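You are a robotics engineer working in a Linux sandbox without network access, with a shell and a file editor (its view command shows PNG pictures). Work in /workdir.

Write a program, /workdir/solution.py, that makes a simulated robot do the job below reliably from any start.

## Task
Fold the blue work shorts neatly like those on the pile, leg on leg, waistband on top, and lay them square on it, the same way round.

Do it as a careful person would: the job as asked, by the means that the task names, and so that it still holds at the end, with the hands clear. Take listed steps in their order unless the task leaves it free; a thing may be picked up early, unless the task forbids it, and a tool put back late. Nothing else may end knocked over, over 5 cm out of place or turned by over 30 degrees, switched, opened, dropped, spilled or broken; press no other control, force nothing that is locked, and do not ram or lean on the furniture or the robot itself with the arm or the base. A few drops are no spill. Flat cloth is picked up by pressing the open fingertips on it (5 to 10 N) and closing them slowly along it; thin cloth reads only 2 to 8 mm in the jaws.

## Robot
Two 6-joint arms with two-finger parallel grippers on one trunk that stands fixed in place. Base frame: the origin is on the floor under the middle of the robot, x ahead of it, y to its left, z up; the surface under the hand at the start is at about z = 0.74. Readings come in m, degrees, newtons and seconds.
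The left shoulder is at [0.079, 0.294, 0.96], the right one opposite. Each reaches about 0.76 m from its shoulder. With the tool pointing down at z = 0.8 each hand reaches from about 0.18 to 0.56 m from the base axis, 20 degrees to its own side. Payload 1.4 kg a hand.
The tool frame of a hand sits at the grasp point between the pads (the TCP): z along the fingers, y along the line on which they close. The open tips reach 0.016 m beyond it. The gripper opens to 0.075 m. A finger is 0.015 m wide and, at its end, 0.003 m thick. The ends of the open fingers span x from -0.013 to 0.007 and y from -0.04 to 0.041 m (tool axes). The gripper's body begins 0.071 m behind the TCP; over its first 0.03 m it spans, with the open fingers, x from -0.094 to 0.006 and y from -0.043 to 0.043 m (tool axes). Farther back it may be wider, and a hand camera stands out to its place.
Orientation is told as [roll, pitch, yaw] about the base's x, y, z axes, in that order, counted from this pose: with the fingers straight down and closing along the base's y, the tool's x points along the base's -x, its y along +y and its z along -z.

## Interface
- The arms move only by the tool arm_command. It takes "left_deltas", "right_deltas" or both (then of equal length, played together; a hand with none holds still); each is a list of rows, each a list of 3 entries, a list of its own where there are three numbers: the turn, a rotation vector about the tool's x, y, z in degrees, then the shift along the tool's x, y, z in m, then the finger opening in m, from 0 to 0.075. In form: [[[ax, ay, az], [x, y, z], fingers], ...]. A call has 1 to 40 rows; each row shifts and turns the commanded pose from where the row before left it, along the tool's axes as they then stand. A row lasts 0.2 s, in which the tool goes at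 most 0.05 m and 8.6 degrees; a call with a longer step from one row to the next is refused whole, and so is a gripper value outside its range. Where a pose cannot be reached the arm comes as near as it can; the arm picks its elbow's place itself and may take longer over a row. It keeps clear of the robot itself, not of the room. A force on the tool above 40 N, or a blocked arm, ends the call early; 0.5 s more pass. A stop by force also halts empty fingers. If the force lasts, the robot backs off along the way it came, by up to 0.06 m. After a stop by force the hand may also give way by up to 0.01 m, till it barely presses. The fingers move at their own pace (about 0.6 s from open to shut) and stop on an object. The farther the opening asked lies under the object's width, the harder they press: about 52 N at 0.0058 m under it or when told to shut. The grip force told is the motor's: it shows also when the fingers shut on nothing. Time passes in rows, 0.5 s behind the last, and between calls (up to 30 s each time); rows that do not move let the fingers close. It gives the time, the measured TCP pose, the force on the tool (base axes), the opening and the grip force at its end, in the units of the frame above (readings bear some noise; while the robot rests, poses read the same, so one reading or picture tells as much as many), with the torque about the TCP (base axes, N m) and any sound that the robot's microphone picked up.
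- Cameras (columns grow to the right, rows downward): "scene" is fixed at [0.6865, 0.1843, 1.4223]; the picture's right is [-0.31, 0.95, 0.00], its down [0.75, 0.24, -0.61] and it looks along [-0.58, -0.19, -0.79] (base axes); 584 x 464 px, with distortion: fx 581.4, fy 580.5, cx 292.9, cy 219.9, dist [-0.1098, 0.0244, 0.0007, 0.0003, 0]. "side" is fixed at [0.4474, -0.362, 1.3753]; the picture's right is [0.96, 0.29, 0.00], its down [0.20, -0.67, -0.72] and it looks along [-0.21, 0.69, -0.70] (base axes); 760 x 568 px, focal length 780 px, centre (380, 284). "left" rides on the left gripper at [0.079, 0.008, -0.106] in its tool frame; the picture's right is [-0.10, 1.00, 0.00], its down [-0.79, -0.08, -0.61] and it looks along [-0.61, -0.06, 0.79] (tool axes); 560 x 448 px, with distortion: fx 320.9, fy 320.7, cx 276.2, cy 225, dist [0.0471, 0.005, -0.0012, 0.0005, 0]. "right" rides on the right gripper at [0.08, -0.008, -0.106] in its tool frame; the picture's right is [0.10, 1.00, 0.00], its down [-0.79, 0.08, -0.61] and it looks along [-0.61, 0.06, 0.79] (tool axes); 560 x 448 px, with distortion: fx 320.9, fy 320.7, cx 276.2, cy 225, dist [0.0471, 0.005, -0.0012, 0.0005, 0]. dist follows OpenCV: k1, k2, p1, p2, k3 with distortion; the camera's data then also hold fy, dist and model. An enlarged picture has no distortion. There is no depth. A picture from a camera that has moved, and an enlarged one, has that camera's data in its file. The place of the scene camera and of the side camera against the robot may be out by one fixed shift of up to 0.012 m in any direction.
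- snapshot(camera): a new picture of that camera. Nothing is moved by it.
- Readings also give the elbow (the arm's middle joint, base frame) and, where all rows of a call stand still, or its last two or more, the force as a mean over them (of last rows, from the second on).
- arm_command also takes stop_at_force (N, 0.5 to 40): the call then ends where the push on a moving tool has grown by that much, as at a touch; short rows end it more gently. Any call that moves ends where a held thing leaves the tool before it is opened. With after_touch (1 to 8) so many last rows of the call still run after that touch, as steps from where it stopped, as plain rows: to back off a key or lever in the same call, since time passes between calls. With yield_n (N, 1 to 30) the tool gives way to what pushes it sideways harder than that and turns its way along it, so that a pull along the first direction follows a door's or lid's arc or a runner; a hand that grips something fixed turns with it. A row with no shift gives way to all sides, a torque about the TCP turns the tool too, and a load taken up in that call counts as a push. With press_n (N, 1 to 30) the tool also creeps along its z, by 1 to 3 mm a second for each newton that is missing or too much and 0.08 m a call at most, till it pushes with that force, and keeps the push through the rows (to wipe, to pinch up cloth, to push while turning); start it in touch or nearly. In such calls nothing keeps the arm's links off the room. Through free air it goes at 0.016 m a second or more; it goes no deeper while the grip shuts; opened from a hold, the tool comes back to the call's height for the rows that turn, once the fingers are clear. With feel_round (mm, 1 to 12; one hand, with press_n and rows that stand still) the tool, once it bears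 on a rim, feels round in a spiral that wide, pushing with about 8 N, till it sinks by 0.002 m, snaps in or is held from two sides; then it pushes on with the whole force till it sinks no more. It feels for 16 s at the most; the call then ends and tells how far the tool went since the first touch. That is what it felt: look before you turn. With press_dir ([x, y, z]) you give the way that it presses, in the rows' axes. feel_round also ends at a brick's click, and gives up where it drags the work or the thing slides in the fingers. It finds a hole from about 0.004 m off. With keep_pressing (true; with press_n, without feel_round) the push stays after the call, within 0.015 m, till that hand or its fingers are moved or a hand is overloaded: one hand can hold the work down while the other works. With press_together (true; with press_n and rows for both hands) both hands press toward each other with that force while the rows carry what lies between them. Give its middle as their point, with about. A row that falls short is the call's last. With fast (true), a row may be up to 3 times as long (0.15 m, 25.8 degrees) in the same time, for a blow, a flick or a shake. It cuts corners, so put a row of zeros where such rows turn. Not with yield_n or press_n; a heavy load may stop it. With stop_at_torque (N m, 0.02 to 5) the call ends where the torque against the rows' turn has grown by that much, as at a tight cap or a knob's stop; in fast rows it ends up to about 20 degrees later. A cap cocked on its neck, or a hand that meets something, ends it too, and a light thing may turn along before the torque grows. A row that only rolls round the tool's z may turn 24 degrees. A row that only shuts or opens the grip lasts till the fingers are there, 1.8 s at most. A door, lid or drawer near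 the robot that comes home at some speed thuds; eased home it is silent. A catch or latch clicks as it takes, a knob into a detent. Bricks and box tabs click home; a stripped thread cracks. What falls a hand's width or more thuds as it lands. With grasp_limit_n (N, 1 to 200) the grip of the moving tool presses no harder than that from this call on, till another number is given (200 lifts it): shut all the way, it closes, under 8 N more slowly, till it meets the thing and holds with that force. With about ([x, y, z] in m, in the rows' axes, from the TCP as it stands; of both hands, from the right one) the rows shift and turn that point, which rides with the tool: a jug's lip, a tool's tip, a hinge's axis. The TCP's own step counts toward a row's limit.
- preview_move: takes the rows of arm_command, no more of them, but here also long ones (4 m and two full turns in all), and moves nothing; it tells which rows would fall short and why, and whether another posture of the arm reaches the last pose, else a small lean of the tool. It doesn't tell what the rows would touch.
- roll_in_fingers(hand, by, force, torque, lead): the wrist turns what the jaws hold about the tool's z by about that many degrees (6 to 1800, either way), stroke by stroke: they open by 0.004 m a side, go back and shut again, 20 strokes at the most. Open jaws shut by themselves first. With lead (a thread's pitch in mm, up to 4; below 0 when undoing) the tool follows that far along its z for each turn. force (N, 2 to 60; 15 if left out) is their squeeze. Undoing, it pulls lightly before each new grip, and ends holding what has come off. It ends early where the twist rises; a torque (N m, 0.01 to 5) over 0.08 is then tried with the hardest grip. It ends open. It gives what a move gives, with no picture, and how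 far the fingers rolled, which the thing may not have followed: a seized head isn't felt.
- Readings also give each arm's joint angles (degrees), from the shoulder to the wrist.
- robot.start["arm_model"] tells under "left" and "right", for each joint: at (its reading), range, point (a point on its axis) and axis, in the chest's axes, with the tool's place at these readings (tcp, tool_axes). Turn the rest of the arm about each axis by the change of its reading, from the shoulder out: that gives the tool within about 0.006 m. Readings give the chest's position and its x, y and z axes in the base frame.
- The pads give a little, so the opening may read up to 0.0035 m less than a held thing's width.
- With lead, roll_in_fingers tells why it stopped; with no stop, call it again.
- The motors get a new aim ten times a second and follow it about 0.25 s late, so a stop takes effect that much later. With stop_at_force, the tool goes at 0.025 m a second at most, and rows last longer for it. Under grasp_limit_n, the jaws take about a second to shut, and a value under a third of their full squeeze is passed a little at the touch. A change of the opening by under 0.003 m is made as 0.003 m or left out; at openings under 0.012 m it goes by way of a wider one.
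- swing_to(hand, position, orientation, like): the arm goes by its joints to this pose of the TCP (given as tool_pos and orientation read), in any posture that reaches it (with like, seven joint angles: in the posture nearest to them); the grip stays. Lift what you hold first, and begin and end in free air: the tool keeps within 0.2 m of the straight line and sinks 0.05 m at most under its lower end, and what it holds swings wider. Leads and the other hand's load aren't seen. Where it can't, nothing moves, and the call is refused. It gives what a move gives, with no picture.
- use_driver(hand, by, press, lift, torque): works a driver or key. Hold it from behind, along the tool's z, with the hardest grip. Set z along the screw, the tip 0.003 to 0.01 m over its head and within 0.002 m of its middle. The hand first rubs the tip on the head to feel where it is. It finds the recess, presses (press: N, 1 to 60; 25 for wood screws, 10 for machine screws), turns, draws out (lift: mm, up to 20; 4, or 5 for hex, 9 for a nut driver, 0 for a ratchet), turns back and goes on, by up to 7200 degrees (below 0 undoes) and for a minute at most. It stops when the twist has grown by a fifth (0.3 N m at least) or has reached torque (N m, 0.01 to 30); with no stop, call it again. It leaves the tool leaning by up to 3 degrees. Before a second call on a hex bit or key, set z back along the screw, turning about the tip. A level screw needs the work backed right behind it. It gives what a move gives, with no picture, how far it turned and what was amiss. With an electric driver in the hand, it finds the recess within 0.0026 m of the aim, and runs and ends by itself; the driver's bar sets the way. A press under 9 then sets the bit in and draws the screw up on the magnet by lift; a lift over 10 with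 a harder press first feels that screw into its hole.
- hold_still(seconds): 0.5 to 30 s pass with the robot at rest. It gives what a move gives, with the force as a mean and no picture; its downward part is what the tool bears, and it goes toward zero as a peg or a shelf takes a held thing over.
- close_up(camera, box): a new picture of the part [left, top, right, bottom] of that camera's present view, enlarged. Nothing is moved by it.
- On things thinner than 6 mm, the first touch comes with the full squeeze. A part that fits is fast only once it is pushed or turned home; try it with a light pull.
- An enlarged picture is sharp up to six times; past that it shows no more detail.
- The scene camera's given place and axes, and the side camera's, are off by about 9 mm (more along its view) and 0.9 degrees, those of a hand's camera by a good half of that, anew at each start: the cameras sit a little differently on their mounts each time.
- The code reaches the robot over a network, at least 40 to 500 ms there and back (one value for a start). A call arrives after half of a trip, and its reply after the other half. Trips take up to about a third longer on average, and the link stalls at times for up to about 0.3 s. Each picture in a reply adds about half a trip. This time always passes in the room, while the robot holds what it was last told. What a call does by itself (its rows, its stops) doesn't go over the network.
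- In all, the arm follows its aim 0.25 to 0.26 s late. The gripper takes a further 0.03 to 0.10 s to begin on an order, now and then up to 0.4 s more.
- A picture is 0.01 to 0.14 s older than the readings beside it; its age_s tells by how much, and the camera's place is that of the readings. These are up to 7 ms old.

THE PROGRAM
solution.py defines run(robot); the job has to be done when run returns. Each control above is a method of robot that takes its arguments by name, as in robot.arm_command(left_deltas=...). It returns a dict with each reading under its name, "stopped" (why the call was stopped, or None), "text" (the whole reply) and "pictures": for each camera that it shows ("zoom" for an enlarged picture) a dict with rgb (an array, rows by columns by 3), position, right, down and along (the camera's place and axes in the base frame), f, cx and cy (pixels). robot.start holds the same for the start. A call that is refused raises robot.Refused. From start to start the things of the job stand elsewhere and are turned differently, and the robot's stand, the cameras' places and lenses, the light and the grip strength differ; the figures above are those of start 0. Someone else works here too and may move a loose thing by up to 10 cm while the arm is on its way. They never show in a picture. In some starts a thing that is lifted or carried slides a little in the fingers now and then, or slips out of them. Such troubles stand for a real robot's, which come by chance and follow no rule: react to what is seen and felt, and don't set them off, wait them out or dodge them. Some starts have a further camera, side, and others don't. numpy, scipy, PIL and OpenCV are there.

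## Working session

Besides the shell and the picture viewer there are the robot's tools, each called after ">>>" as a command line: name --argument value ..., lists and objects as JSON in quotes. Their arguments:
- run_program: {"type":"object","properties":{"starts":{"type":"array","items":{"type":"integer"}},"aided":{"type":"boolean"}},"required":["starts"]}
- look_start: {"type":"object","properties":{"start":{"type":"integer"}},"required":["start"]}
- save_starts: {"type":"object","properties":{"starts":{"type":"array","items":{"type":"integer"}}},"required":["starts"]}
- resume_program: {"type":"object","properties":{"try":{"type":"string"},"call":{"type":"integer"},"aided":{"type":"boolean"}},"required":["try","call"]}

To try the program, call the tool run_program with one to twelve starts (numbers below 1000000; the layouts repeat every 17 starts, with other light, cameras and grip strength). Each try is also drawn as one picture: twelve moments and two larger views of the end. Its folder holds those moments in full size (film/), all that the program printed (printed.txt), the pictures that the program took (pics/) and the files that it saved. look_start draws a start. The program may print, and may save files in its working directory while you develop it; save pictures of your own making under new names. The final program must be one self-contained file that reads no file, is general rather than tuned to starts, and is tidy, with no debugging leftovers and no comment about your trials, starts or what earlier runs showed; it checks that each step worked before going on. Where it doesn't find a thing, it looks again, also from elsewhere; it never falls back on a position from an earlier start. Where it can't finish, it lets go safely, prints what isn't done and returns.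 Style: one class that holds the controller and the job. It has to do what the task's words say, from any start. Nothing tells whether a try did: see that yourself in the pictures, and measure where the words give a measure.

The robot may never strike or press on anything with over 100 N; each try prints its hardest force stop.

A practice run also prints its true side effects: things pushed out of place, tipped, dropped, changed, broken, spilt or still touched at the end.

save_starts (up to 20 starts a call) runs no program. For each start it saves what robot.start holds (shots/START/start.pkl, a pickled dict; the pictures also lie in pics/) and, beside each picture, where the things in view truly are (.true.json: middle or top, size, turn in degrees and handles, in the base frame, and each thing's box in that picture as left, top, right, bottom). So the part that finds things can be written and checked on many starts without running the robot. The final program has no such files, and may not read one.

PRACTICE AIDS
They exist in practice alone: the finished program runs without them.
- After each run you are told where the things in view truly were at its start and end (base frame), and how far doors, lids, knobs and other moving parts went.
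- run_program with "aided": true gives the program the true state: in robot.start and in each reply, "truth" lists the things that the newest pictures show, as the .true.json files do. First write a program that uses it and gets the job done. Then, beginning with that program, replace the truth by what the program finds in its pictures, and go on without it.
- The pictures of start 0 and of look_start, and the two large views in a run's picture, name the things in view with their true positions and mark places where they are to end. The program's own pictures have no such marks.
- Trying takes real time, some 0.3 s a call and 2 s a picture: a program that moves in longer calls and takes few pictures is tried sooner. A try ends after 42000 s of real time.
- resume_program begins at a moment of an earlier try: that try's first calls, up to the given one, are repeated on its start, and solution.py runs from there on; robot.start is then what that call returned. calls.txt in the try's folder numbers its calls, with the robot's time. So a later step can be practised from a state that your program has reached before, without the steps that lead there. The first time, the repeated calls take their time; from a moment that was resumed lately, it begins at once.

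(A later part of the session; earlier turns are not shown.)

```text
truly, at the end (base frame, m): blue work shorts middle [0.446, 0.113, 0.787], its own corners (two of the hem, then the upper outer ends) [[0.274, 0.396, 0.744], [0.173, -0.076, 0.743], [0.66, 0.006, 0.741], [0.703, 0.155, 0.748]], the middle of its top edge [0.659, 0.085, 0.91], 66% lying open
1] F [-5.6, -4.7, -2.3] w 0.075 0.1 
    ! right hand out of reach, approached as far as the arm can: row 9 (row 9: the arm would meet the other arm; short by 0.037 m and 2.0 degrees)
#2 low t=3.3 wall=8 l [0.6136, 0.0888, 0.8248] [-0.3, -34.8, 0.0] F [3.5, -1.1, 1.5] w 0.075 0.1 
#2 low t=3.3 wall=8 r [0.3578, 0.0103, 0.9166] [0.0, -0.2, 0.0] F [-1.3, -0.2, 1.0] w 0.075 0.2 
    ! right hand out of reach, approached as far as the arm can: row 1 (row 1: the arm would meet the other arm; short by 0.022 m and 1.0 degrees)
    snap ('right',) wall=9
    snap ('left',) wall=10
gap 0.039999999999999994 0.0495
#5 aim t=5.0 wall=24 l [0.6139, 0.0911, 0.761] [-0.1, -35.1, 0.2] F [0.0, 0.2, 3.9] w 0.075 0.1 
#5 aim t=5.0 wall=24 r [0.2626, 0.0424, 0.765] [-0.2, 7.8, 0.0] F [-3.4, -3.1, 1.2] w 0.075 0.1 
#6 press t=6.4 wall=92 l [0.6181, 0.0906, 0.7594] [0.0, -35.4, -0.1] F [-9.6, 2.8, 9.3] w 0.075 0.2 
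#6 press t=6.4 wall=92 r [0.2618, 0.0438, 0.76] [0.1, 7.9, 0.1] F [1.7, 1.4, 9.0] w 0.075 0.1 
    snap ('left', 'right') wall=102
#9 shutL t=16.4 wall=366 l [0.6257, 0.0879, 0.7586] [-0.3, -36.2, 0.0] F [-10.2, 2.3, 11.4] w 0.0063 10.2 
    snap ('right',) wall=369
#11 shutR t=27.4 wall=638 r [0.2615, 0.0366, 0.7604] [-1.6, 7.7, 0.0] F [2.9, -1.3, 9.5] w 0.0063 10.9 
    snap ('left', 'right') wall=646
    truth [[0.23, 0.405, 0.744], [0.199, -0.201, 0.744], [0.673, -0.079, 0.747], [0.697, 0.244, 0.75]] neck [0.678, 0.083, 0.773] top 0.778 open 0.92
#14 lift t=28.8 wall=674 l [0.6178, 0.0907, 0.8245] [0.6, -34.0, -0.6] F [-4.5, 1.2, -3.0] w 0.0057 7.4 
#14 lift t=28.8 wall=674 r [0.2629, 0.0394, 0.8326] [-0.3, 7.1, 0.2] F [0.8, 0.6, -3.7] w 0.0054 6.9 
    snap ('left', 'right', 'scene') wall=681
    truth [[0.236, 0.406, 0.744], [0.192, -0.175, 0.744], [0.67, -0.056, 0.747], [0.698, 0.229, 0.749]] neck [0.669, 0.086, 0.832] top 0.842 open 0.86
#18 hang t=30.3 wall=707 l [0.6078, 0.0911, 0.9008] [-0.1, -41.7, 0.2] F [4.7, -1.3, -1.8] w 0.0057 7.0 
#18 hang t=30.3 wall=707 r [0.2641, 0.0705, 0.8945] [0.3, 3.7, 0.0] F [-2.4, -2.5, -1.7] w 0.0054 6.2 
    ! right hand out of reach, approached as far as the arm can: row 3 (row 3: the arm would meet the other arm; short by 0.021 m and 1.0 degrees)
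    snap ('left', 'right', 'scene', 'side') wall=719
    truth [[0.274, 0.396, 0.744], [0.173, -0.076, 0.743], [0.659, 0.006, 0.741], [0.703, 0.155, 0.747]] neck [0.659, 0.085, 0.91] top 0.917 open 0.66
UNREACHABLE lay right 3 [0.34025758 0.01849287 0.94237687] 0.022
ERR reach

start 22: the program ran to its end; ended at 18 s after 17 calls; force stops 0; side effects: none; picture: runs/006_start22/film.png
truly, at the start (base frame, m): blue work shorts middle [0.433, 0.09, 0.743], its own corners (two of the hem, then the upper outer ends) [[0.195, 0.407, 0.746], [0.195, -0.227, 0.746], [0.675, -0.108, 0.747], [0.674, 0.285, 0.751]], the middle of its top edge [0.675, 0.09, 0.742], 100% lying open; yellow duster middle [0.342, 0.558, 0.756], its own corners [[0.371, 0.53, 0.743], [0.343, 0.424, 0.741], [0.267, 0.576, 0.766], [0.403, 0.657, 0.741]], 28% lying open; folded blue shorts middle [0.342, -0.403, 0.764], turned -84.0 degrees; folded blue shorts middle [0.347, -0.396, 0.748], turned -87.0 degrees
truly, at the end (base frame, m): blue work shorts middle [0.438, 0.09, 0.742], its own corners (two of the hem, then the upper outer ends) [[0.199, 0.405, 0.745], [0.199, -0.225, 0.744], [0.679, -0.108, 0.745], [0.679, 0.284, 0.75]], the middle of its top edge [0.681, 0.09, 0.742], 100% lying open; folded blue shorts middle [0.347, -0.396, 0.748], turned -87.0 degrees; folded blue shorts middle [0.342, -0.403, 0.764], turned -84.0 degrees
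mount {'left': array([0.00860381, 0.00546042, 0.00014842]), 'right': array([-0.00039294, -0.00172489, -0.00354041])}
variant 0.1 7 0.004 waist
#1 over t=2.8 wall=6 l [0.6127, 0.0893, 0.8332] [-0.2, -35.1, 0.0] F [-1.3, 1.7, 2.1] w 0.075 0.0 
#1 over t=2.8 wall=6 r [0.3539, 0.0129, 0.9104] [-0.2, 0.0, 0.2] F [-4.4, -4.2, -0.9] w 0.075 0.0 
    ! right hand out of reach, approached as far as the arm can: row 10 (row 10: the arm would meet the other arm; short by 0.026 m and 0.0 degrees)
#2 low t=3.6 wall=8 l [0.6122, 0.0891, 0.8245] [-0.1, -35.0, -0.1] F [0.9, 0.3, 2.5] w 0.075 0.1 
#2 low t=3.6 wall=8 r [0.3539, 0.013, 0.9104] [-0.2, 0.0, 0.2] F [-3.8, -4.7, -0.6] w 0.075 0.0 
    ! right hand out of reach, approached as far as the arm can: row 1 (row 1: the arm would meet the other arm; short by 0.023 m and 0.0 degrees)
    snap ('right',) wall=9
    snap ('left',) wall=11
gap 0.06450000000000002 0.11150000000000006
#5 aim t=4.7 wall=13 l [0.6127, 0.0894, 0.8083] [-0.1, -34.9, 0.0] F [-3.9, 1.1, 1.7] w 0.075 0.1 
#5 aim t=4.7 wall=13 r [0.3532, 0.0144, 0.9081] [-0.2, 0.0, 0.3] F [-1.8, -3.1, -0.1] w 0.075 0.1 
    ! right hand out of reach, approached as far as the arm can: row 1 (row 1: the arm would meet the other arm; short by 0.041 m and 0.0 degrees)
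#6 press t=6.1 wall=16 l [0.6201, 0.0887, 0.7976] [-0.2, -35.1, 0.2] F [-6.5, 4.2, 0.6] w 0.075 0.0 
#6 press t=6.1 wall=16 r [0.3528, 0.0151, 0.8966] [-0.2, 0.0, 0.3] F [0.6, -0.5, 1.7] w 0.075 0.0 
    snap ('left', 'right') wall=20
#9 shutL t=11.7 wall=117 l [0.6534, 0.0876, 0.7636] [-0.4, -36.4, 0.4] F [-9.7, 3.1, 8.1] w 0.0 45.5 
    snap ('right',) wall=122
#11 shutR t=15.6 wall=222 r [0.3529, 0.015, 0.8521] [-0.1, -0.1, 0.1] F [-0.8, 0.3, 1.9] w 0.0 40.3 
    snap ('left', 'right') wall=229
    truth [[0.199, 0.405, 0.745], [0.199, -0.224, 0.744], [0.679, -0.108, 0.745], [0.679, 0.284, 0.75]] neck [0.681, 0.09, 0.741] top 0.757 open 1.0
#14 lift t=17.1 wall=242 l [0.6494, 0.0911, 0.8134] [0.3, -34.9, 0.0] F [-1.4, -0.5, 0.8] w 0.0 45.5 
#14 lift t=17.1 wall=242 r [0.3533, 0.0158, 0.9288] [-0.2, 0.0, 0.2] F [-2.9, -3.2, -2.4] w 0.0 40.7 
    ! left hand out of reach, approached as far as the arm can: row 3 (row 3: the arm is stretched; short by 0.018 m and 0.0 degrees)
    snap ('left', 'right', 'scene') wall=246
    truth [[0.199, 0.405, 0.745], [0.199, -0.225, 0.744], [0.679, -0.108, 0.745], [0.679, 0.284, 0.75]] neck [0.681, 0.09, 0.742] top 0.757 open 1.0

start 24: the program ran to its end; ended at 18 s after 17 calls; force stops 0; side effects: none; picture: runs/006_start24/film.png
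truly, at the start (base frame, m): blue work shorts middle [0.433, 0.09, 0.743], its own corners (two of the hem, then the upper outer ends) [[0.195, 0.407, 0.746], [0.195, -0.227, 0.746], [0.675, -0.108, 0.747], [0.674, 0.285, 0.751]], the middle of its top edge [0.675, 0.09, 0.742], 100% lying open; yellow duster middle [0.342, 0.558, 0.756], its own corners [[0.371, 0.53, 0.743], [0.343, 0.424, 0.741], [0.268, 0.576, 0.766], [0.403, 0.657, 0.741]], 28% lying open; folded blue shorts middle [0.407, -0.406, 0.764], turned -89.0 degrees; folded blue shorts middle [0.412, -0.4, 0.748], turned -91.0 degrees
truly, at the end (base frame, m): blue work shorts middle [0.439, 0.089, 0.742], its own corners (two of the hem, then the upper outer ends) [[0.201, 0.404, 0.744], [0.198, -0.223, 0.744], [0.68, -0.111, 0.745], [0.681, 0.284, 0.749]], the middle of its top edge [0.682, 0.088, 0.742], 100% lying open; folded blue shorts middle [0.407, -0.406, 0.764], turned -89.0 degrees; folded blue shorts middle [0.412, -0.4, 0.748], turned -91.0 degrees
mount {'left': array([-0.00273446,  0.00146684, -0.00065637]), 'right': array([ 0.00277744,  0.00969597, -0.00297102])}
variant 0.13 7 0.004 waist
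#1 over t=2.6 wall=5 l [0.6113, 0.0914, 0.8308] [-0.1, -34.7, -0.1] F [-7.7, 4.0, -0.4] w 0.0749 0.0 
#1 over t=2.6 wall=5 r [0.3557, 0.0139, 0.9116] [0.2, -0.2, -0.1] F [-5.6, -4.6, 0.0] w 0.0749 0.0 
    ! right hand out of reach, approached as far as the arm can: row 9 (row 9: the arm would meet the other arm; short by 0.036 m and 0.0 degrees)
#2 low t=3.4 wall=7 l [0.6132, 0.0904, 0.8246] [-0.2, -34.9, -0.1] F [-1.4, 1.0, 0.8] w 0.0749 0.1 
#2 low t=3.4 wall=7 r [0.3557, 0.014, 0.9116] [0.2, -0.2, -0.1] F [-4.6, -4.5, -1.7] w 0.0749 0.0 
    ! right hand out of reach, approached as far as the arm can: row 1 (row 1: the arm would meet the other arm; short by 0.023 m and 0.0 degrees)
    snap ('right',) wall=8
    snap ('left',) wall=10
gap 0.07050000000000002 0.11000000000000006
#5 aim t=4.7 wall=12 l [0.6133, 0.0896, 0.8083] [-0.2, -34.9, -0.1] F [-0.7, 0.2, 1.5] w 0.0749 0.1 
#5 aim t=4.7 wall=12 r [0.3557, 0.0141, 0.9116] [0.2, -0.2, -0.1] F [-4.1, -4.8, -0.5] w 0.0749 0.0 
    ! right hand out of reach, approached as far as the arm can: row 1 (row 1: the arm would meet the other arm; short by 0.042 m and 0.0 degrees)
#6 press t=6.1 wall=15 l [0.6195, 0.0899, 0.7975] [-0.2, -35.0, 0.1] F [-7.6, 2.1, 2.0] w 0.0749 0.0 
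#6 press t=6.1 wall=15 r [0.3551, 0.0145, 0.8999] [0.1, -0.1, -0.1] F [0.2, -0.2, 1.9] w 0.0749 0.1 
    snap ('left', 'right') wall=19
#9 shutL t=11.6 wall=99 l [0.6536, 0.0885, 0.7597] [-0.4, -35.6, 0.7] F [-6.8, 1.2, 7.9] w 0.0 42.1 
    snap ('right',) wall=104
#11 shutR t=15.7 wall=214 r [0.3553, 0.0138, 0.856] [-0.1, 0.2, -0.2] F [-3.7, -4.0, 0.4] w 0.0 42.3 
    snap ('left', 'right') wall=222
    truth [[0.201, 0.404, 0.745], [0.198, -0.223, 0.744], [0.679, -0.111, 0.745], [0.68, 0.284, 0.749]] neck [0.682, 0.088, 0.742] top 0.757 open 1.0
#14 lift t=17.3 wall=238 l [0.6504, 0.0903, 0.8098] [0.0, -35.0, 0.2] F [2.3, -1.6, -1.8] w 0.0 42.4 
#14 lift t=17.3 wall=238 r [0.3557, 0.0145, 0.9347] [0.0, 0.0, 0.0] F [-6.3, -6.7, -0.9] w 0.0 42.6 
    ! left hand out of reach, approached as far as the arm can: row 3 (row 3: the arm is stretched; short by 0.018 m and 0.0 degrees)
    snap ('left', 'right', 'scene') wall=243
    truth [[0.201, 0.404, 0.744], [0.198, -0.223, 0.744], [0.68, -0.111, 0.745], [0.681, 0.284, 0.749]] neck [0.682, 0.088, 0.742] top 0.757 open 1.0

start 34: the program ran to its end; ended at 34 s after 21 calls; force stops 0; side effects: work shorts is still touched; picture: runs/006_start34/film.png
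truly, at the start (base frame, m): blue work shorts middle [0.433, 0.09, 0.743], its own corners (two of the hem, then the upper outer ends) [[0.195, 0.407, 0.746], [0.195, -0.227, 0.746], [0.675, -0.108, 0.747], [0.674, 0.285, 0.751]], the middle of its top edge [0.675, 0.09, 0.742], 100% lying open; yellow duster middle [0.342, 0.558, 0.756], its own corners [[0.371, 0.53, 0.743], [0.343, 0.424, 0.741], [0.267, 0.576, 0.766], [0.403, 0.657, 0.741]], 28% lying open; folded blue shorts middle [0.419, -0.413, 0.764], turned -84.0 degrees; folded blue shorts middle [0.424, -0.407, 0.748], turned -87.0 degrees
truly, at the end (base frame, m): blue work shorts middle [0.446, 0.112, 0.789], its own corners (two of the hem, then the upper outer ends) [[0.275, 0.392, 0.744], [0.176, -0.08, 0.742], [0.66, 0.014, 0.741], [0.707, 0.155, 0.753]], the middle of its top edge [0.657, 0.085, 0.913], 66% lying open
0.9176] [0.1, -0.1, -0.2] F [-5.7, -5.3, -1.7] w 0.0749 0.1 
    ! right hand out of reach, approached as far as the arm can: row 8 (row 8: the arm would meet the other arm; short by 0.037 m and 2.0 degrees)
#2 low t=3.6 wall=9 l [0.6131, 0.09, 0.8244] [-0.2, -34.8, 0.3] F [-7.6, 2.5, 0.6] w 0.0749 0.0 
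#2 low t=3.6 wall=9 r [0.3493, 0.016, 0.9022] [-0.3, 0.6, 0.2] F [4.5, 3.1, 1.6] w 0.0749 0.1 
    ! right hand out of reach, approached as far as the arm can: row 1 (row 1: the arm would meet the other arm; short by 0.005 m and 0.0 degrees)
    snap ('right',) wall=11
    snap ('left',) wall=12
gap 0.039999999999999994 0.05
#5 aim t=5.9 wall=24 l [0.6135, 0.089, 0.7612] [0.0, -35.0, -0.2] F [-4.8, 2.0, 4.7] w 0.0749 0.0 
#5 aim t=5.9 wall=24 r [0.2644, 0.0478, 0.7681] [0.3, 7.3, 0.2] F [-1.5, -1.0, 1.7] w 0.0749 0.0 
#6 press t=7.5 wall=110 l [0.6189, 0.0891, 0.7598] [0.2, -35.3, -0.3] F [-0.4, -1.5, 8.7] w 0.0749 0.1 
#6 press t=7.5 wall=110 r [0.2621, 0.0474, 0.76] [0.3, 7.5, 0.3] F [-0.9, -2.7, 8.7] w 0.0749 0.1 
    snap ('left', 'right') wall=145
#9 shutR t=17.4 wall=389 r [0.2596, 0.0397, 0.7605] [-1.6, 8.1, 0.0] F [3.9, -0.1, 10.0] w 0.0062 8.0 
#10 shutL t=28.3 wall=687 l [0.6234, 0.0857, 0.7591] [-0.3, -36.0, -0.5] F [-1.9, -1.4, 11.6] w 0.007 7.7 
    snap ('left', 'right') wall=704
    truth [[0.228, 0.405, 0.744], [0.193, -0.198, 0.743], [0.668, -0.084, 0.746], [0.695, 0.242, 0.75]] neck [0.674, 0.08, 0.774] top 0.778 open 0.92
#13 lift t=30.4 wall=741 l [0.6179, 0.0897, 0.823] [0.5, -34.0, -0.8] F [-1.1, 1.2, -3.2] w 0.0044 52.1 
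#13 lift t=30.4 wall=741 r [0.2626, 0.0436, 0.8317] [0.1, 6.9, 0.2] F [1.4, -0.3, -3.5] w 0.0042 51.9 
    snap ('left', 'right', 'scene') wall=762
    truth [[0.236, 0.404, 0.744], [0.189, -0.171, 0.743], [0.667, -0.057, 0.747], [0.697, 0.227, 0.749]] neck [0.669, 0.086, 0.831] top 0.839 open 0.86
#17 hang t=32.8 wall=792 l [0.6079, 0.0904, 0.9021] [0.0, -41.6, 0.0] F [8.7, -4.3, -1.1] w 0.0044 51.7 
#17 hang t=32.8 wall=792 r [0.2635, 0.0711, 0.893] [0.3, 3.5, 0.0] F [-3.4, -6.0, -0.9] w 0.0042 52.5 
    ! right hand out of reach, approached as far as the arm can: row 3 (row 3: the arm would meet the other arm; short by 0.021 m and 1.0 degrees)
    snap ('left', 'right', 'scene', 'side') wall=815
    truth [[0.275, 0.392, 0.744], [0.176, -0.08, 0.742], [0.66, 0.014, 0.741], [0.708, 0.156, 0.753]] neck [0.657, 0.085, 0.913] top 0.92 open 0.66
UNREACHABLE lay right 3 [0.33989758 0.01885287 0.94147687] 0.019
ERR reach

start 39: the program ran to its end; ended at 21 s after 16 calls; force stops 0; side effects: none; picture: runs/006_start39/film.png
truly, at the start (base frame, m): blue work shorts middle [0.433, 0.09, 0.743], its own corners (two of the hem, then the upper outer ends) [[0.195, 0.407, 0.746], [0.195, -0.227, 0.746], [0.675, -0.108, 0.747], [0.674, 0.285, 0.751]], the middle of its top edge [0.675, 0.09, 0.742], 100% lying open; yellow duster middle [0.342, 0.558, 0.756], its own corners [[0.371, 0.53, 0.743], [0.343, 0.424, 0.741], [0.268, 0.576, 0.766], [0.403, 0.657, 0.741]], 28% lying open; folded blue shorts middle [0.342, -0.403, 0.764], turned -84.0 degrees; folded blue shorts middle [0.347, -0.396, 0.748], turned -87.0 degrees
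truly, at the end (base frame, m): blue work shorts middle [0.437, 0.09, 0.742], its own corners (two of the hem, then the upper outer ends) [[0.199, 0.405, 0.745], [0.198, -0.225, 0.744], [0.678, -0.109, 0.745], [0.678, 0.284, 0.75]], the middle of its top edge [0.68, 0.09, 0.742], 100% lying open; folded blue shorts middle [0.347, -0.396, 0.748], turned -87.0 degrees; folded blue shorts middle [0.342, -0.403, 0.764], turned -84.0 degrees
mount {'left': array([-0.00243264, -0.0068164 , -0.00115496]), 'right': array([ 5.23210177e-03, -7.42395786e-06, -1.65802388e-03])}
variant 0.1 7 0.004 hem
#1 over t=2.6 wall=6 l [0.6128, 0.0907, 0.836] [-0.6, -35.1, 0.2] F [-7.5, 4.1, -0.1] w 0.0751 0.0 
#1 over t=2.6 wall=6 r [0.3534, 0.0145, 0.9104] [0.2, 0.2, 0.3] F [0.3, -0.6, 0.4] w 0.0751 0.0 
    ! right hand out of reach, approached as far as the arm can: row 9 (row 9: the arm would meet the other arm; short by 0.022 m and 0.0 degrees)
#2 low t=3.6 wall=8 l [0.6126, 0.0909, 0.8246] [-0.4, -34.7, 0.1] F [-2.4, 1.1, 0.8] w 0.0751 0.1 
#2 low t=3.6 wall=8 r [0.3523, 0.0153, 0.9084] [0.1, 0.2, 0.3] F [1.3, 0.9, 0.5] w 0.0751 0.0 
    ! right hand out of reach, approached as far as the arm can: row 1 (row 1: the arm would meet the other arm; short by 0.024 m and 0.0 degrees)
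    snap ('right',) wall=10
    snap ('left',) wall=12
gap 0.06350000000000001 0.11100000000000006
#5 aim t=5.5 wall=15 l [0.6134, 0.0895, 0.8073] [-0.4, -34.8, 0.0] F [6.0, -3.2, -0.2] w 0.0751 0.0 
#5 aim t=5.5 wall=15 r [0.3526, 0.0157, 0.9079] [0.2, 0.2, 0.3] F [-0.4, -0.9, 0.4] w 0.0751 0.1 
    ! right hand out of reach, approached as far as the arm can: row 1 (row 1: the arm would meet the other arm; short by 0.042 m and 0.0 degrees)
#6 press t=7.3 wall=20 l [0.621, 0.0888, 0.7993] [-0.6, -35.2, 0.3] F [4.6, -2.3, -0.6] w 0.0751 0.1 
#6 press t=7.3 wall=20 r [0.3529, 0.0161, 0.8962] [0.2, 0.1, 0.3] F [-0.1, -0.1, 1.5] w 0.0751 0.0 
    snap ('left', 'right') wall=24
#9 shutR t=12.1 wall=34 r [0.3521, 0.0161, 0.8528] [0.0, 0.1, -0.1] F [-1.9, -2.5, 0.6] w 0.0 44.0 
#10 shutL t=17.2 wall=142 l [0.6544, 0.0877, 0.7637] [-0.5, -36.3, 0.6] F [3.0, -2.6, 9.7] w 0.0 45.0 
    snap ('left', 'right') wall=164
    truth [[0.199, 0.405, 0.745], [0.198, -0.225, 0.745], [0.678, -0.109, 0.745], [0.678, 0.284, 0.75]] neck [0.68, 0.09, 0.741] top 0.757 open 1.0
#13 lift t=19.6 wall=189 l [0.6511, 0.09, 0.81] [-0.1, -35.4, 0.4] F [-7.1, 2.6, 0.9] w 0.0 44.5 
#13 lift t=19.6 wall=189 r [0.3535, 0.0169, 0.9309] [0.1, 0.0, 0.0] F [-1.6, -0.9, -2.0] w 0.0 44.0 
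    ! left hand out of reach, approached as far as the arm can: row 3 (row 3: the arm is stretched; short by 0.026 m and 0.0 degrees)
    snap ('left', 'right', 'scene') wall=195
    truth [[0.199, 0.405, 0.745], [0.198, -0.225, 0.744], [0.678, -0.109, 0.745], [0.678, 0.284, 0.75]] neck [0.68, 0.09, 0.742] top 0.757 open 1.0

start 41: the program ran to its end; ended at 16 s after 12 calls; force stops 0; side effects: work shorts is still touched; picture: runs/006_start41/film.png
truly, at the start (base frame, m): blue work shorts middle [0.433, 0.09, 0.743], its own corners (two of the hem, then the upper outer ends) [[0.195, 0.407, 0.746], [0.195, -0.227, 0.746], [0.675, -0.108, 0.747], [0.674, 0.285, 0.751]], the middle of its top edge [0.675, 0.09, 0.742], 100% lying open; yellow duster middle [0.342, 0.558, 0.756], its own corners [[0.371, 0.53, 0.743], [0.343, 0.424, 0.741], [0.267, 0.576, 0.766], [0.403, 0.657, 0.741]], 28% lying open; folded blue shorts middle [0.407, -0.406, 0.764], turned -89.0 degrees; folded blue shorts middle [0.412, -0.4, 0.748], turned -91.0 degrees
truly, at the end (base frame, m): blue work shorts middle [0.44, 0.089, 0.742], its own corners (two of the hem, then the upper outer ends) [[0.202, 0.403, 0.745], [0.199, -0.222, 0.745], [0.68, -0.111, 0.745], [0.682, 0.283, 0.749]], the middle of its top edge [0.684, 0.088, 0.742], 100% lying open; folded blue shorts middle [0.412, -0.4, 0.748], turned -91.0 degrees; folded blue shorts middle [0.407, -0.406, 0.764], turned -89.0 degrees
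mount {'left': array([ 0.00348064, -0.00180922, -0.00252249]), 'right': array([ 0.01127011, -0.00014234, -0.00450223])}
variant 0.13 7 0.004 hem
#1 over t=2.6 wall=6 l [0.6111, 0.0902, 0.8336] [0.0, -35.0, -0.2] F [-6.8, 3.4, 0.0] w 0.0749 0.1 
#1 over t=2.6 wall=6 r [0.357, 0.0112, 0.9133] [-0.1, -0.2, -0.1] F [-5.0, -4.7, -1.7] w 0.0749 0.0 
    ! right hand out of reach, approached as far as the arm can: row 9 (row 9: the arm would meet the other arm; short by 0.039 m and 0.0 degrees)
#2 low t=3.4 wall=8 l [0.6119, 0.0895, 0.8256] [-0.1, -35.1, -0.2] F [0.7, -0.8, 1.7] w 0.0749 0.0 
#2 low t=3.4 wall=8 r [0.3565, 0.0118, 0.9119] [-0.2, -0.1, 0.0] F [-3.9, -2.7, -0.6] w 0.0749 0.1 
    ! right hand out of reach, approached as far as the arm can: row 1 (row 1: the arm would meet the other arm; short by 0.022 m and 0.0 degrees)
    snap ('right',) wall=9
    snap ('left',) wall=11
gap 0.07150000000000002 0.11250000000000006
#5 aim t=4.5 wall=13 l [0.6127, 0.0889, 0.8088] [-0.1, -35.1, -0.2] F [-2.0, 0.1, 1.3] w 0.0749 0.1 
#5 aim t=4.5 wall=13 r [0.3562, 0.0122, 0.9115] [-0.2, -0.1, 0.0] F [-0.6, -1.2, 1.2] w 0.0749 0.1 
    ! right hand out of reach, approached as far as the arm can: row 1 (row 1: the arm would meet the other arm; short by 0.042 m and 0.0 degrees)
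#6 press t=5.9 wall=16 l [0.62, 0.0892, 0.7994] [-0.2, -35.3, 0.1] F [-8.2, 3.3, 0.6] w 0.0749 0.0 
#6 press t=5.9 wall=16 r [0.3555, 0.0117, 0.899] [-0.3, 0.0, 0.0] F [2.2, 0.5, 1.2] w 0.0749 0.0 
    snap ('left', 'right') wall=19
#9 shutR t=10.2 wall=30 r [0.3553, 0.0127, 0.8539] [0.0, -0.1, -0.1] F [0.1, -0.8, 1.7] w 0.0 41.6 
#10 shutL t=16.1 wall=134 l [0.6555, 0.0873, 0.7595] [-0.4, -35.9, 0.2] F [-6.8, 0.9, 7.9] w 0.0 40.7 
    snap ('left', 'right') wall=145
    truth [[0.202, 0.403, 0.745], [0.199, -0.222, 0.745], [0.68, -0.111, 0.745], [0.682, 0.283, 0.749]] neck [0.684, 0.088, 0.742] top 0.757 open 1.0
UNREACHABLE lift left 2 [0.6555 0.0873 0.8395] 0.004
ERR reach

start 51: the program ran to its end; ended at 14 s after 11 calls; force stops 0; side effects: none; picture: runs/006_start51/film.png
truly, at the start (base frame, m): blue work shorts middle [0.433, 0.09, 0.743], its own corners (two of the hem, then the upper outer ends) [[0.195, 0.407, 0.746], [0.195, -0.227, 0.746], [0.675, -0.108, 0.747], [0.674, 0.285, 0.751]], the middle of its top edge [0.675, 0.09, 0.742], 100% lying open; folded blue shorts middle [0.419, -0.413, 0.764], turned -84.0 degrees; folded blue shorts middle [0.424, -0.407, 0.748], turned -87.0 degrees
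truly, at the end (base frame, m): blue work shorts middle [0.433, 0.09, 0.743], its own corners (two of the hem, then the upper outer ends) [[0.195, 0.407, 0.746], [0.195, -0.227, 0.746], [0.675, -0.108, 0.747], [0.674, 0.285, 0.751]], the middle of its top edge [0.675, 0.09, 0.742], 100% lying open; folded blue shorts middle [0.424, -0.407, 0.748], turned -87.0 degrees; folded blue shorts middle [0.419, -0.413, 0.764], turned -84.0 degrees
mount {'left': array([ 0.00550699, -0.00092158, -0.01698619]), 'right': array([ 0.00222259, -0.00155702, -0.00375838])}
variant 0.1 4 0.004 both
#1 over t=2.9 wall=8 l [0.6115, 0.0916, 0.8316] [-0.4, -34.8, 0.2] F [-7.6, 2.8, 1.0] w 0.0751 0.0 
#1 over t=2.9 wall=8 r [0.3518, 0.0174, 0.9063] [-0.1, -0.1, 0.3] F [-6.2, -7.5, -0.3] w 0.0751 0.1 
    ! right hand out of reach, approached as far as the arm can: row 10 (row 10: the arm would meet the other arm; short by 0.02 m and 0.0 degrees)
#2 low t=3.9 wall=10 l [0.6129, 0.0916, 0.8231] [-0.2, -34.8, 0.1] F [3.3, -1.1, 1.7] w 0.0751 0.0 
#2 low t=3.9 wall=10 r [0.3511, 0.0184, 0.9046] [0.0, -0.1, 0.3] F [0.9, -0.3, 1.4] w 0.0751 0.2 
    ! right hand out of reach, approached as far as the arm can: row 1 (row 1: the arm would meet the other arm; short by 0.02 m and 0.0 degrees)
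    snap ('right',) wall=12
    snap ('left',) wall=14
gap 0.08600000000000003 0.13550000000000006
#5 aim t=5.9 wall=17 l [0.613, 0.0905, 0.8185] [-0.2, -34.8, 0.0] F [-0.2, -0.4, 2.1] w 0.0751 0.1 
#5 aim t=5.9 wall=17 r [0.351, 0.0193, 0.9036] [-0.1, 0.0, 0.3] F [-3.6, -4.0, -0.2] w 0.0751 0.0 
    ! left hand out of reach, approached as far as the arm can: row 1 (row 1: the arm would meet the other arm; short by 0.011 m and 0.0 degrees)
    ! right hand out of reach, approached as far as the arm can: row 1 (row 1: the arm would meet the other arm; short by 0.044 m and 0.0 degrees)
#6 press t=7.5 wall=22 l [0.6168, 0.0905, 0.8124] [-0.2, -34.9, 0.1] F [-6.5, 3.4, 1.4] w 0.0751 0.0 
#6 press t=7.5 wall=22 r [0.3506, 0.0196, 0.8958] [-0.1, 0.0, 0.3] F [3.7, 2.8, 1.0] w 0.0751 0.0 
    snap ('left', 'right') wall=26
#9 shut t=12.6 wall=38 l [0.633, 0.09, 0.7923] [-0.2, -35.1, 0.4] F [-7.8, 2.6, 0.5] w 0.0 39.9 
#9 shut t=12.6 wall=38 r [0.3513, 0.0199, 0.8706] [0.0, 0.0, 0.0] F [1.7, 1.2, 0.9] w 0.0 35.9 
    snap ('left', 'right') wall=42
    truth [[0.195, 0.407, 0.746], [0.195, -0.227, 0.746], [0.675, -0.108, 0.747], [0.674, 0.285, 0.751]] neck [0.675, 0.09, 0.742] top 0.758 open 1.0
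UNREACHABLE lift right 2 [0.3513 0.0199 0.9506] 0.005
ERR reach

start 56: the program ran to its end; ended at 17 s after 11 calls; force stops 0; side effects: work shorts is still touched; picture: runs/006_start56/film.png
truly, at the start (base frame, m): blue work shorts middle [0.433, 0.09, 0.743], its own corners (two of the hem, then the upper outer ends) [[0.195, 0.407, 0.746], [0.195, -0.227, 0.746], [0.675, -0.108, 0.747], [0.674, 0.285, 0.751]], the middle of its top edge [0.675, 0.09, 0.742], 100% lying open; folded blue shorts middle [0.342, -0.403, 0.764], turned -84.0 degrees; folded blue shorts middle [0.347, -0.396, 0.748], turned -87.0 degrees
truly, at the end (base frame, m): blue work shorts middle [0.44, 0.092, 0.742], its own corners (two of the hem, then the upper outer ends) [[0.201, 0.406, 0.744], [0.209, -0.226, 0.745], [0.683, -0.091, 0.748], [0.679, 0.28, 0.75]], the middle of its top edge [0.678, 0.092, 0.741], 100% lying open; folded blue shorts middle [0.347, -0.396, 0.748], turned -87.0 degrees; folded blue shorts middle [0.342, -0.403, 0.764], turned -84.0 degrees
mount {'left': array([-0.00131501, -0.00317457,  0.00468176]), 'right': array([ 0.00322079, -0.00271218, -0.00386137])}
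variant 0.1 11 0.004 both
#1 over t=2.8 wall=8 l [0.6134, 0.0874, 0.8338] [-0.3, -35.3, 0.3] F [-8.2, 4.2, -0.1] w 0.0751 0.0 
#1 over t=2.8 wall=8 r [0.3543, 0.0115, 0.9143] [0.0, -0.2, 0.1] F [-6.2, -5.7, -2.6] w 0.0751 0.1 
    ! right hand out of reach, approached as far as the arm can: row 10 (row 10: the arm would meet the other arm; short by 0.03 m and 0.0 degrees)
#2 low t=3.7 wall=10 l [0.6118, 0.0884, 0.8243] [-0.1, -34.8, 0.2] F [1.0, -1.3, 2.3] w 0.0751 0.0 
#2 low t=3.7 wall=10 r [0.3486, 0.0174, 0.9027] [0.0, -0.2, 0.2] F [0.3, -0.1, 0.6] w 0.0751 0.1 
    ! right hand out of reach, approached as far as the arm can: row 1 (row 1: the arm would meet the other arm; short by 0.009 m and 0.0 degrees)
    snap ('right',) wall=12
    snap ('left',) wall=13
gap 0.06500000000000002 0.11100000000000006
#5 aim t=5.0 wall=16 l [0.6117, 0.0885, 0.8242] [-0.1, -34.8, 0.2] F [1.0, -0.7, 1.6] w 0.0751 0.1 
#5 aim t=5.0 wall=16 r [0.3477, 0.018, 0.9011] [-0.1, -0.1, 0.3] F [-0.1, -0.1, 1.3] w 0.0751 0.0 
    ! left hand out of reach, approached as far as the arm can: row 1 (row 1: the arm would meet the other arm; short by 0.016 m and 0.0 degrees)
    ! right hand out of reach, approached as far as the arm can: row 1 (row 1: the arm would meet the other arm; short by 0.04 m and 0.0 degrees)
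#6 press t=6.4 wall=19 l [0.6236, 0.0883, 0.8091] [0.0, -35.2, 0.2] F [-8.2, 2.6, 1.0] w 0.0751 0.0 
#6 press t=6.4 wall=19 r [0.3479, 0.0186, 0.8835] [0.0, -0.2, 0.2] F [0.4, -0.7, 1.5] w 0.0751 0.1 
    snap ('left', 'right') wall=23
#9 shut t=16.1 wall=236 l [0.6593, 0.0878, 0.7654] [-0.8, -35.9, 0.6] F [0.1, -0.9, 6.2] w 0.0015 58.9 
#9 shut t=16.1 wall=236 r [0.3476, 0.0192, 0.8022] [-0.2, -0.1, -0.1] F [-2.3, -2.3, 1.2] w 0.0 45.9 
    ! left hand out of reach, approached as far as the arm can: row 16 (row 16: the arm is stretched; short by 0.0 m and 0.0 degrees)
    snap ('left', 'right') wall=244
    truth [[0.201, 0.406, 0.744], [0.209, -0.226, 0.745], [0.683, -0.091, 0.748], [0.679, 0.28, 0.75]] neck [0.678, 0.092, 0.741] top 0.756 open 1.0
UNREACHABLE lift left 2 [0.6593 0.0878 0.8454] 0.008
ERR reach

start 58: the program ran to its end; ended at 11 s after 11 calls; force stops 0; side effects: none; picture: runs/006_start58/film.png
truly, at the start (base frame, m): blue work shorts middle [0.433, 0.09, 0.743], its own corners (two of the hem, then the upper outer ends) [[0.195, 0.407, 0.746], [0.195, -0.227, 0.746], [0.675, -0.108, 0.747], [0.674, 0.285, 0.751]], the middle of its top edge [0.675, 0.09, 0.742], 100% lying open; yellow duster middle [0.342, 0.558, 0.756], its own corners [[0.371, 0.53, 0.743], [0.343, 0.424, 0.741], [0.268, 0.576, 0.766], [0.403, 0.657, 0.741]], 28% lying open; folded blue shorts middle [0.407, -0.406, 0.764], turned -89.0 degrees; folded blue shorts middle [0.412, -0.4, 0.748], turned -91.0 degrees
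truly, at the end (base frame, m): blue work shorts middle [0.433, 0.09, 0.743], its own corners (two of the hem, then the upper outer ends) [[0.195, 0.407, 0.746], [0.195, -0.227, 0.746], [0.675, -0.108, 0.747], [0.674, 0.285, 0.751]], the middle of its top edge [0.675, 0.09, 0.742], 100% lying open; folded blue shorts middle [0.412, -0.4, 0.748], turned -91.0 degrees; folded blue shorts middle [0.407, -0.406, 0.764], turned -89.0 degrees
mount {'left': array([ 0.01086977, -0.00173244, -0.00361222]), 'right': array([-0.00329535,  0.00711458, -0.00144449])}
variant 0.1 7 0.008 both
#1 over t=2.6 wall=5 l [0.6137, 0.0897, 0.8324] [-0.2, -34.9, 0.0] F [0.4, 0.4, -0.6] w 0.0751 0.1 
#1 over t=2.6 wall=5 r [0.3512, 0.015, 0.9091] [0.0, 0.1, 0.2] F [-4.5, -5.3, -0.9] w 0.0751 0.1 
    ! right hand out of reach, approached as far as the arm can: row 9 (row 9: the arm would meet the other arm; short by 0.023 m and 0.0 degrees)
#2 low t=3.6 wall=8 l [0.6135, 0.0902, 0.8222] [-0.1, -34.6, 0.0] F [-7.1, 4.3, 1.1] w 0.0751 0.0 
#2 low t=3.6 wall=8 r [0.3512, 0.0168, 0.9071] [0.1, 0.0, 0.2] F [-0.8, -1.1, 1.0] w 0.0751 0.0 
    ! right hand out of reach, approached as far as the arm can: row 1 (row 1: the arm would meet the other arm; short by 0.021 m and 0.0 degrees)
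    snap ('right',) wall=9
    snap ('left',) wall=11
gap 0.11150000000000006 0.11500000000000006
#5 aim t=5.3 wall=14 l [0.6135, 0.0898, 0.8138] [-0.2, -34.8, 0.0] F [0.2, -0.5, 2.4] w 0.0751 0.0 
#5 aim t=5.3 wall=14 r [0.3512, 0.0168, 0.907] [0.1, 0.0, 0.2] F [-0.5, -0.7, 1.1] w 0.0751 0.0 
    ! right hand out of reach, approached as far as the arm can: row 1 (row 1: the arm would meet the other arm; short by 0.036 m and 0.0 degrees)
#6 press t=6.8 wall=18 l [0.6207, 0.0897, 0.8032] [-0.2, -35.0, 0.1] F [-9.9, 4.0, 0.5] w 0.0751 0.0 
#6 press t=6.8 wall=18 r [0.351, 0.0168, 0.8947] [0.0, 0.1, 0.2] F [2.4, 1.4, 1.3] w 0.0751 0.0 
    snap ('left', 'right') wall=21
#9 shut t=10.4 wall=29 l [0.6246, 0.0896, 0.7976] [-0.1, -35.4, 0.3] F [-8.8, 2.4, 0.6] w 0.0 42.1 
#9 shut t=10.4 wall=29 r [0.3505, 0.0172, 0.888] [-0.1, 0.2, 0.0] F [0.9, 0.5, 0.7] w 0.0 41.9 
    snap ('left', 'right') wall=33
    truth [[0.195, 0.407, 0.746], [0.195, -0.227, 0.746], [0.675, -0.108, 0.747], [0.674, 0.285, 0.751]] neck [0.675, 0.09, 0.742] top 0.758 open 1.0
UNREACHABLE lift right 2 [0.3505 0.0172 0.968 ] 0.039
ERR reach
```

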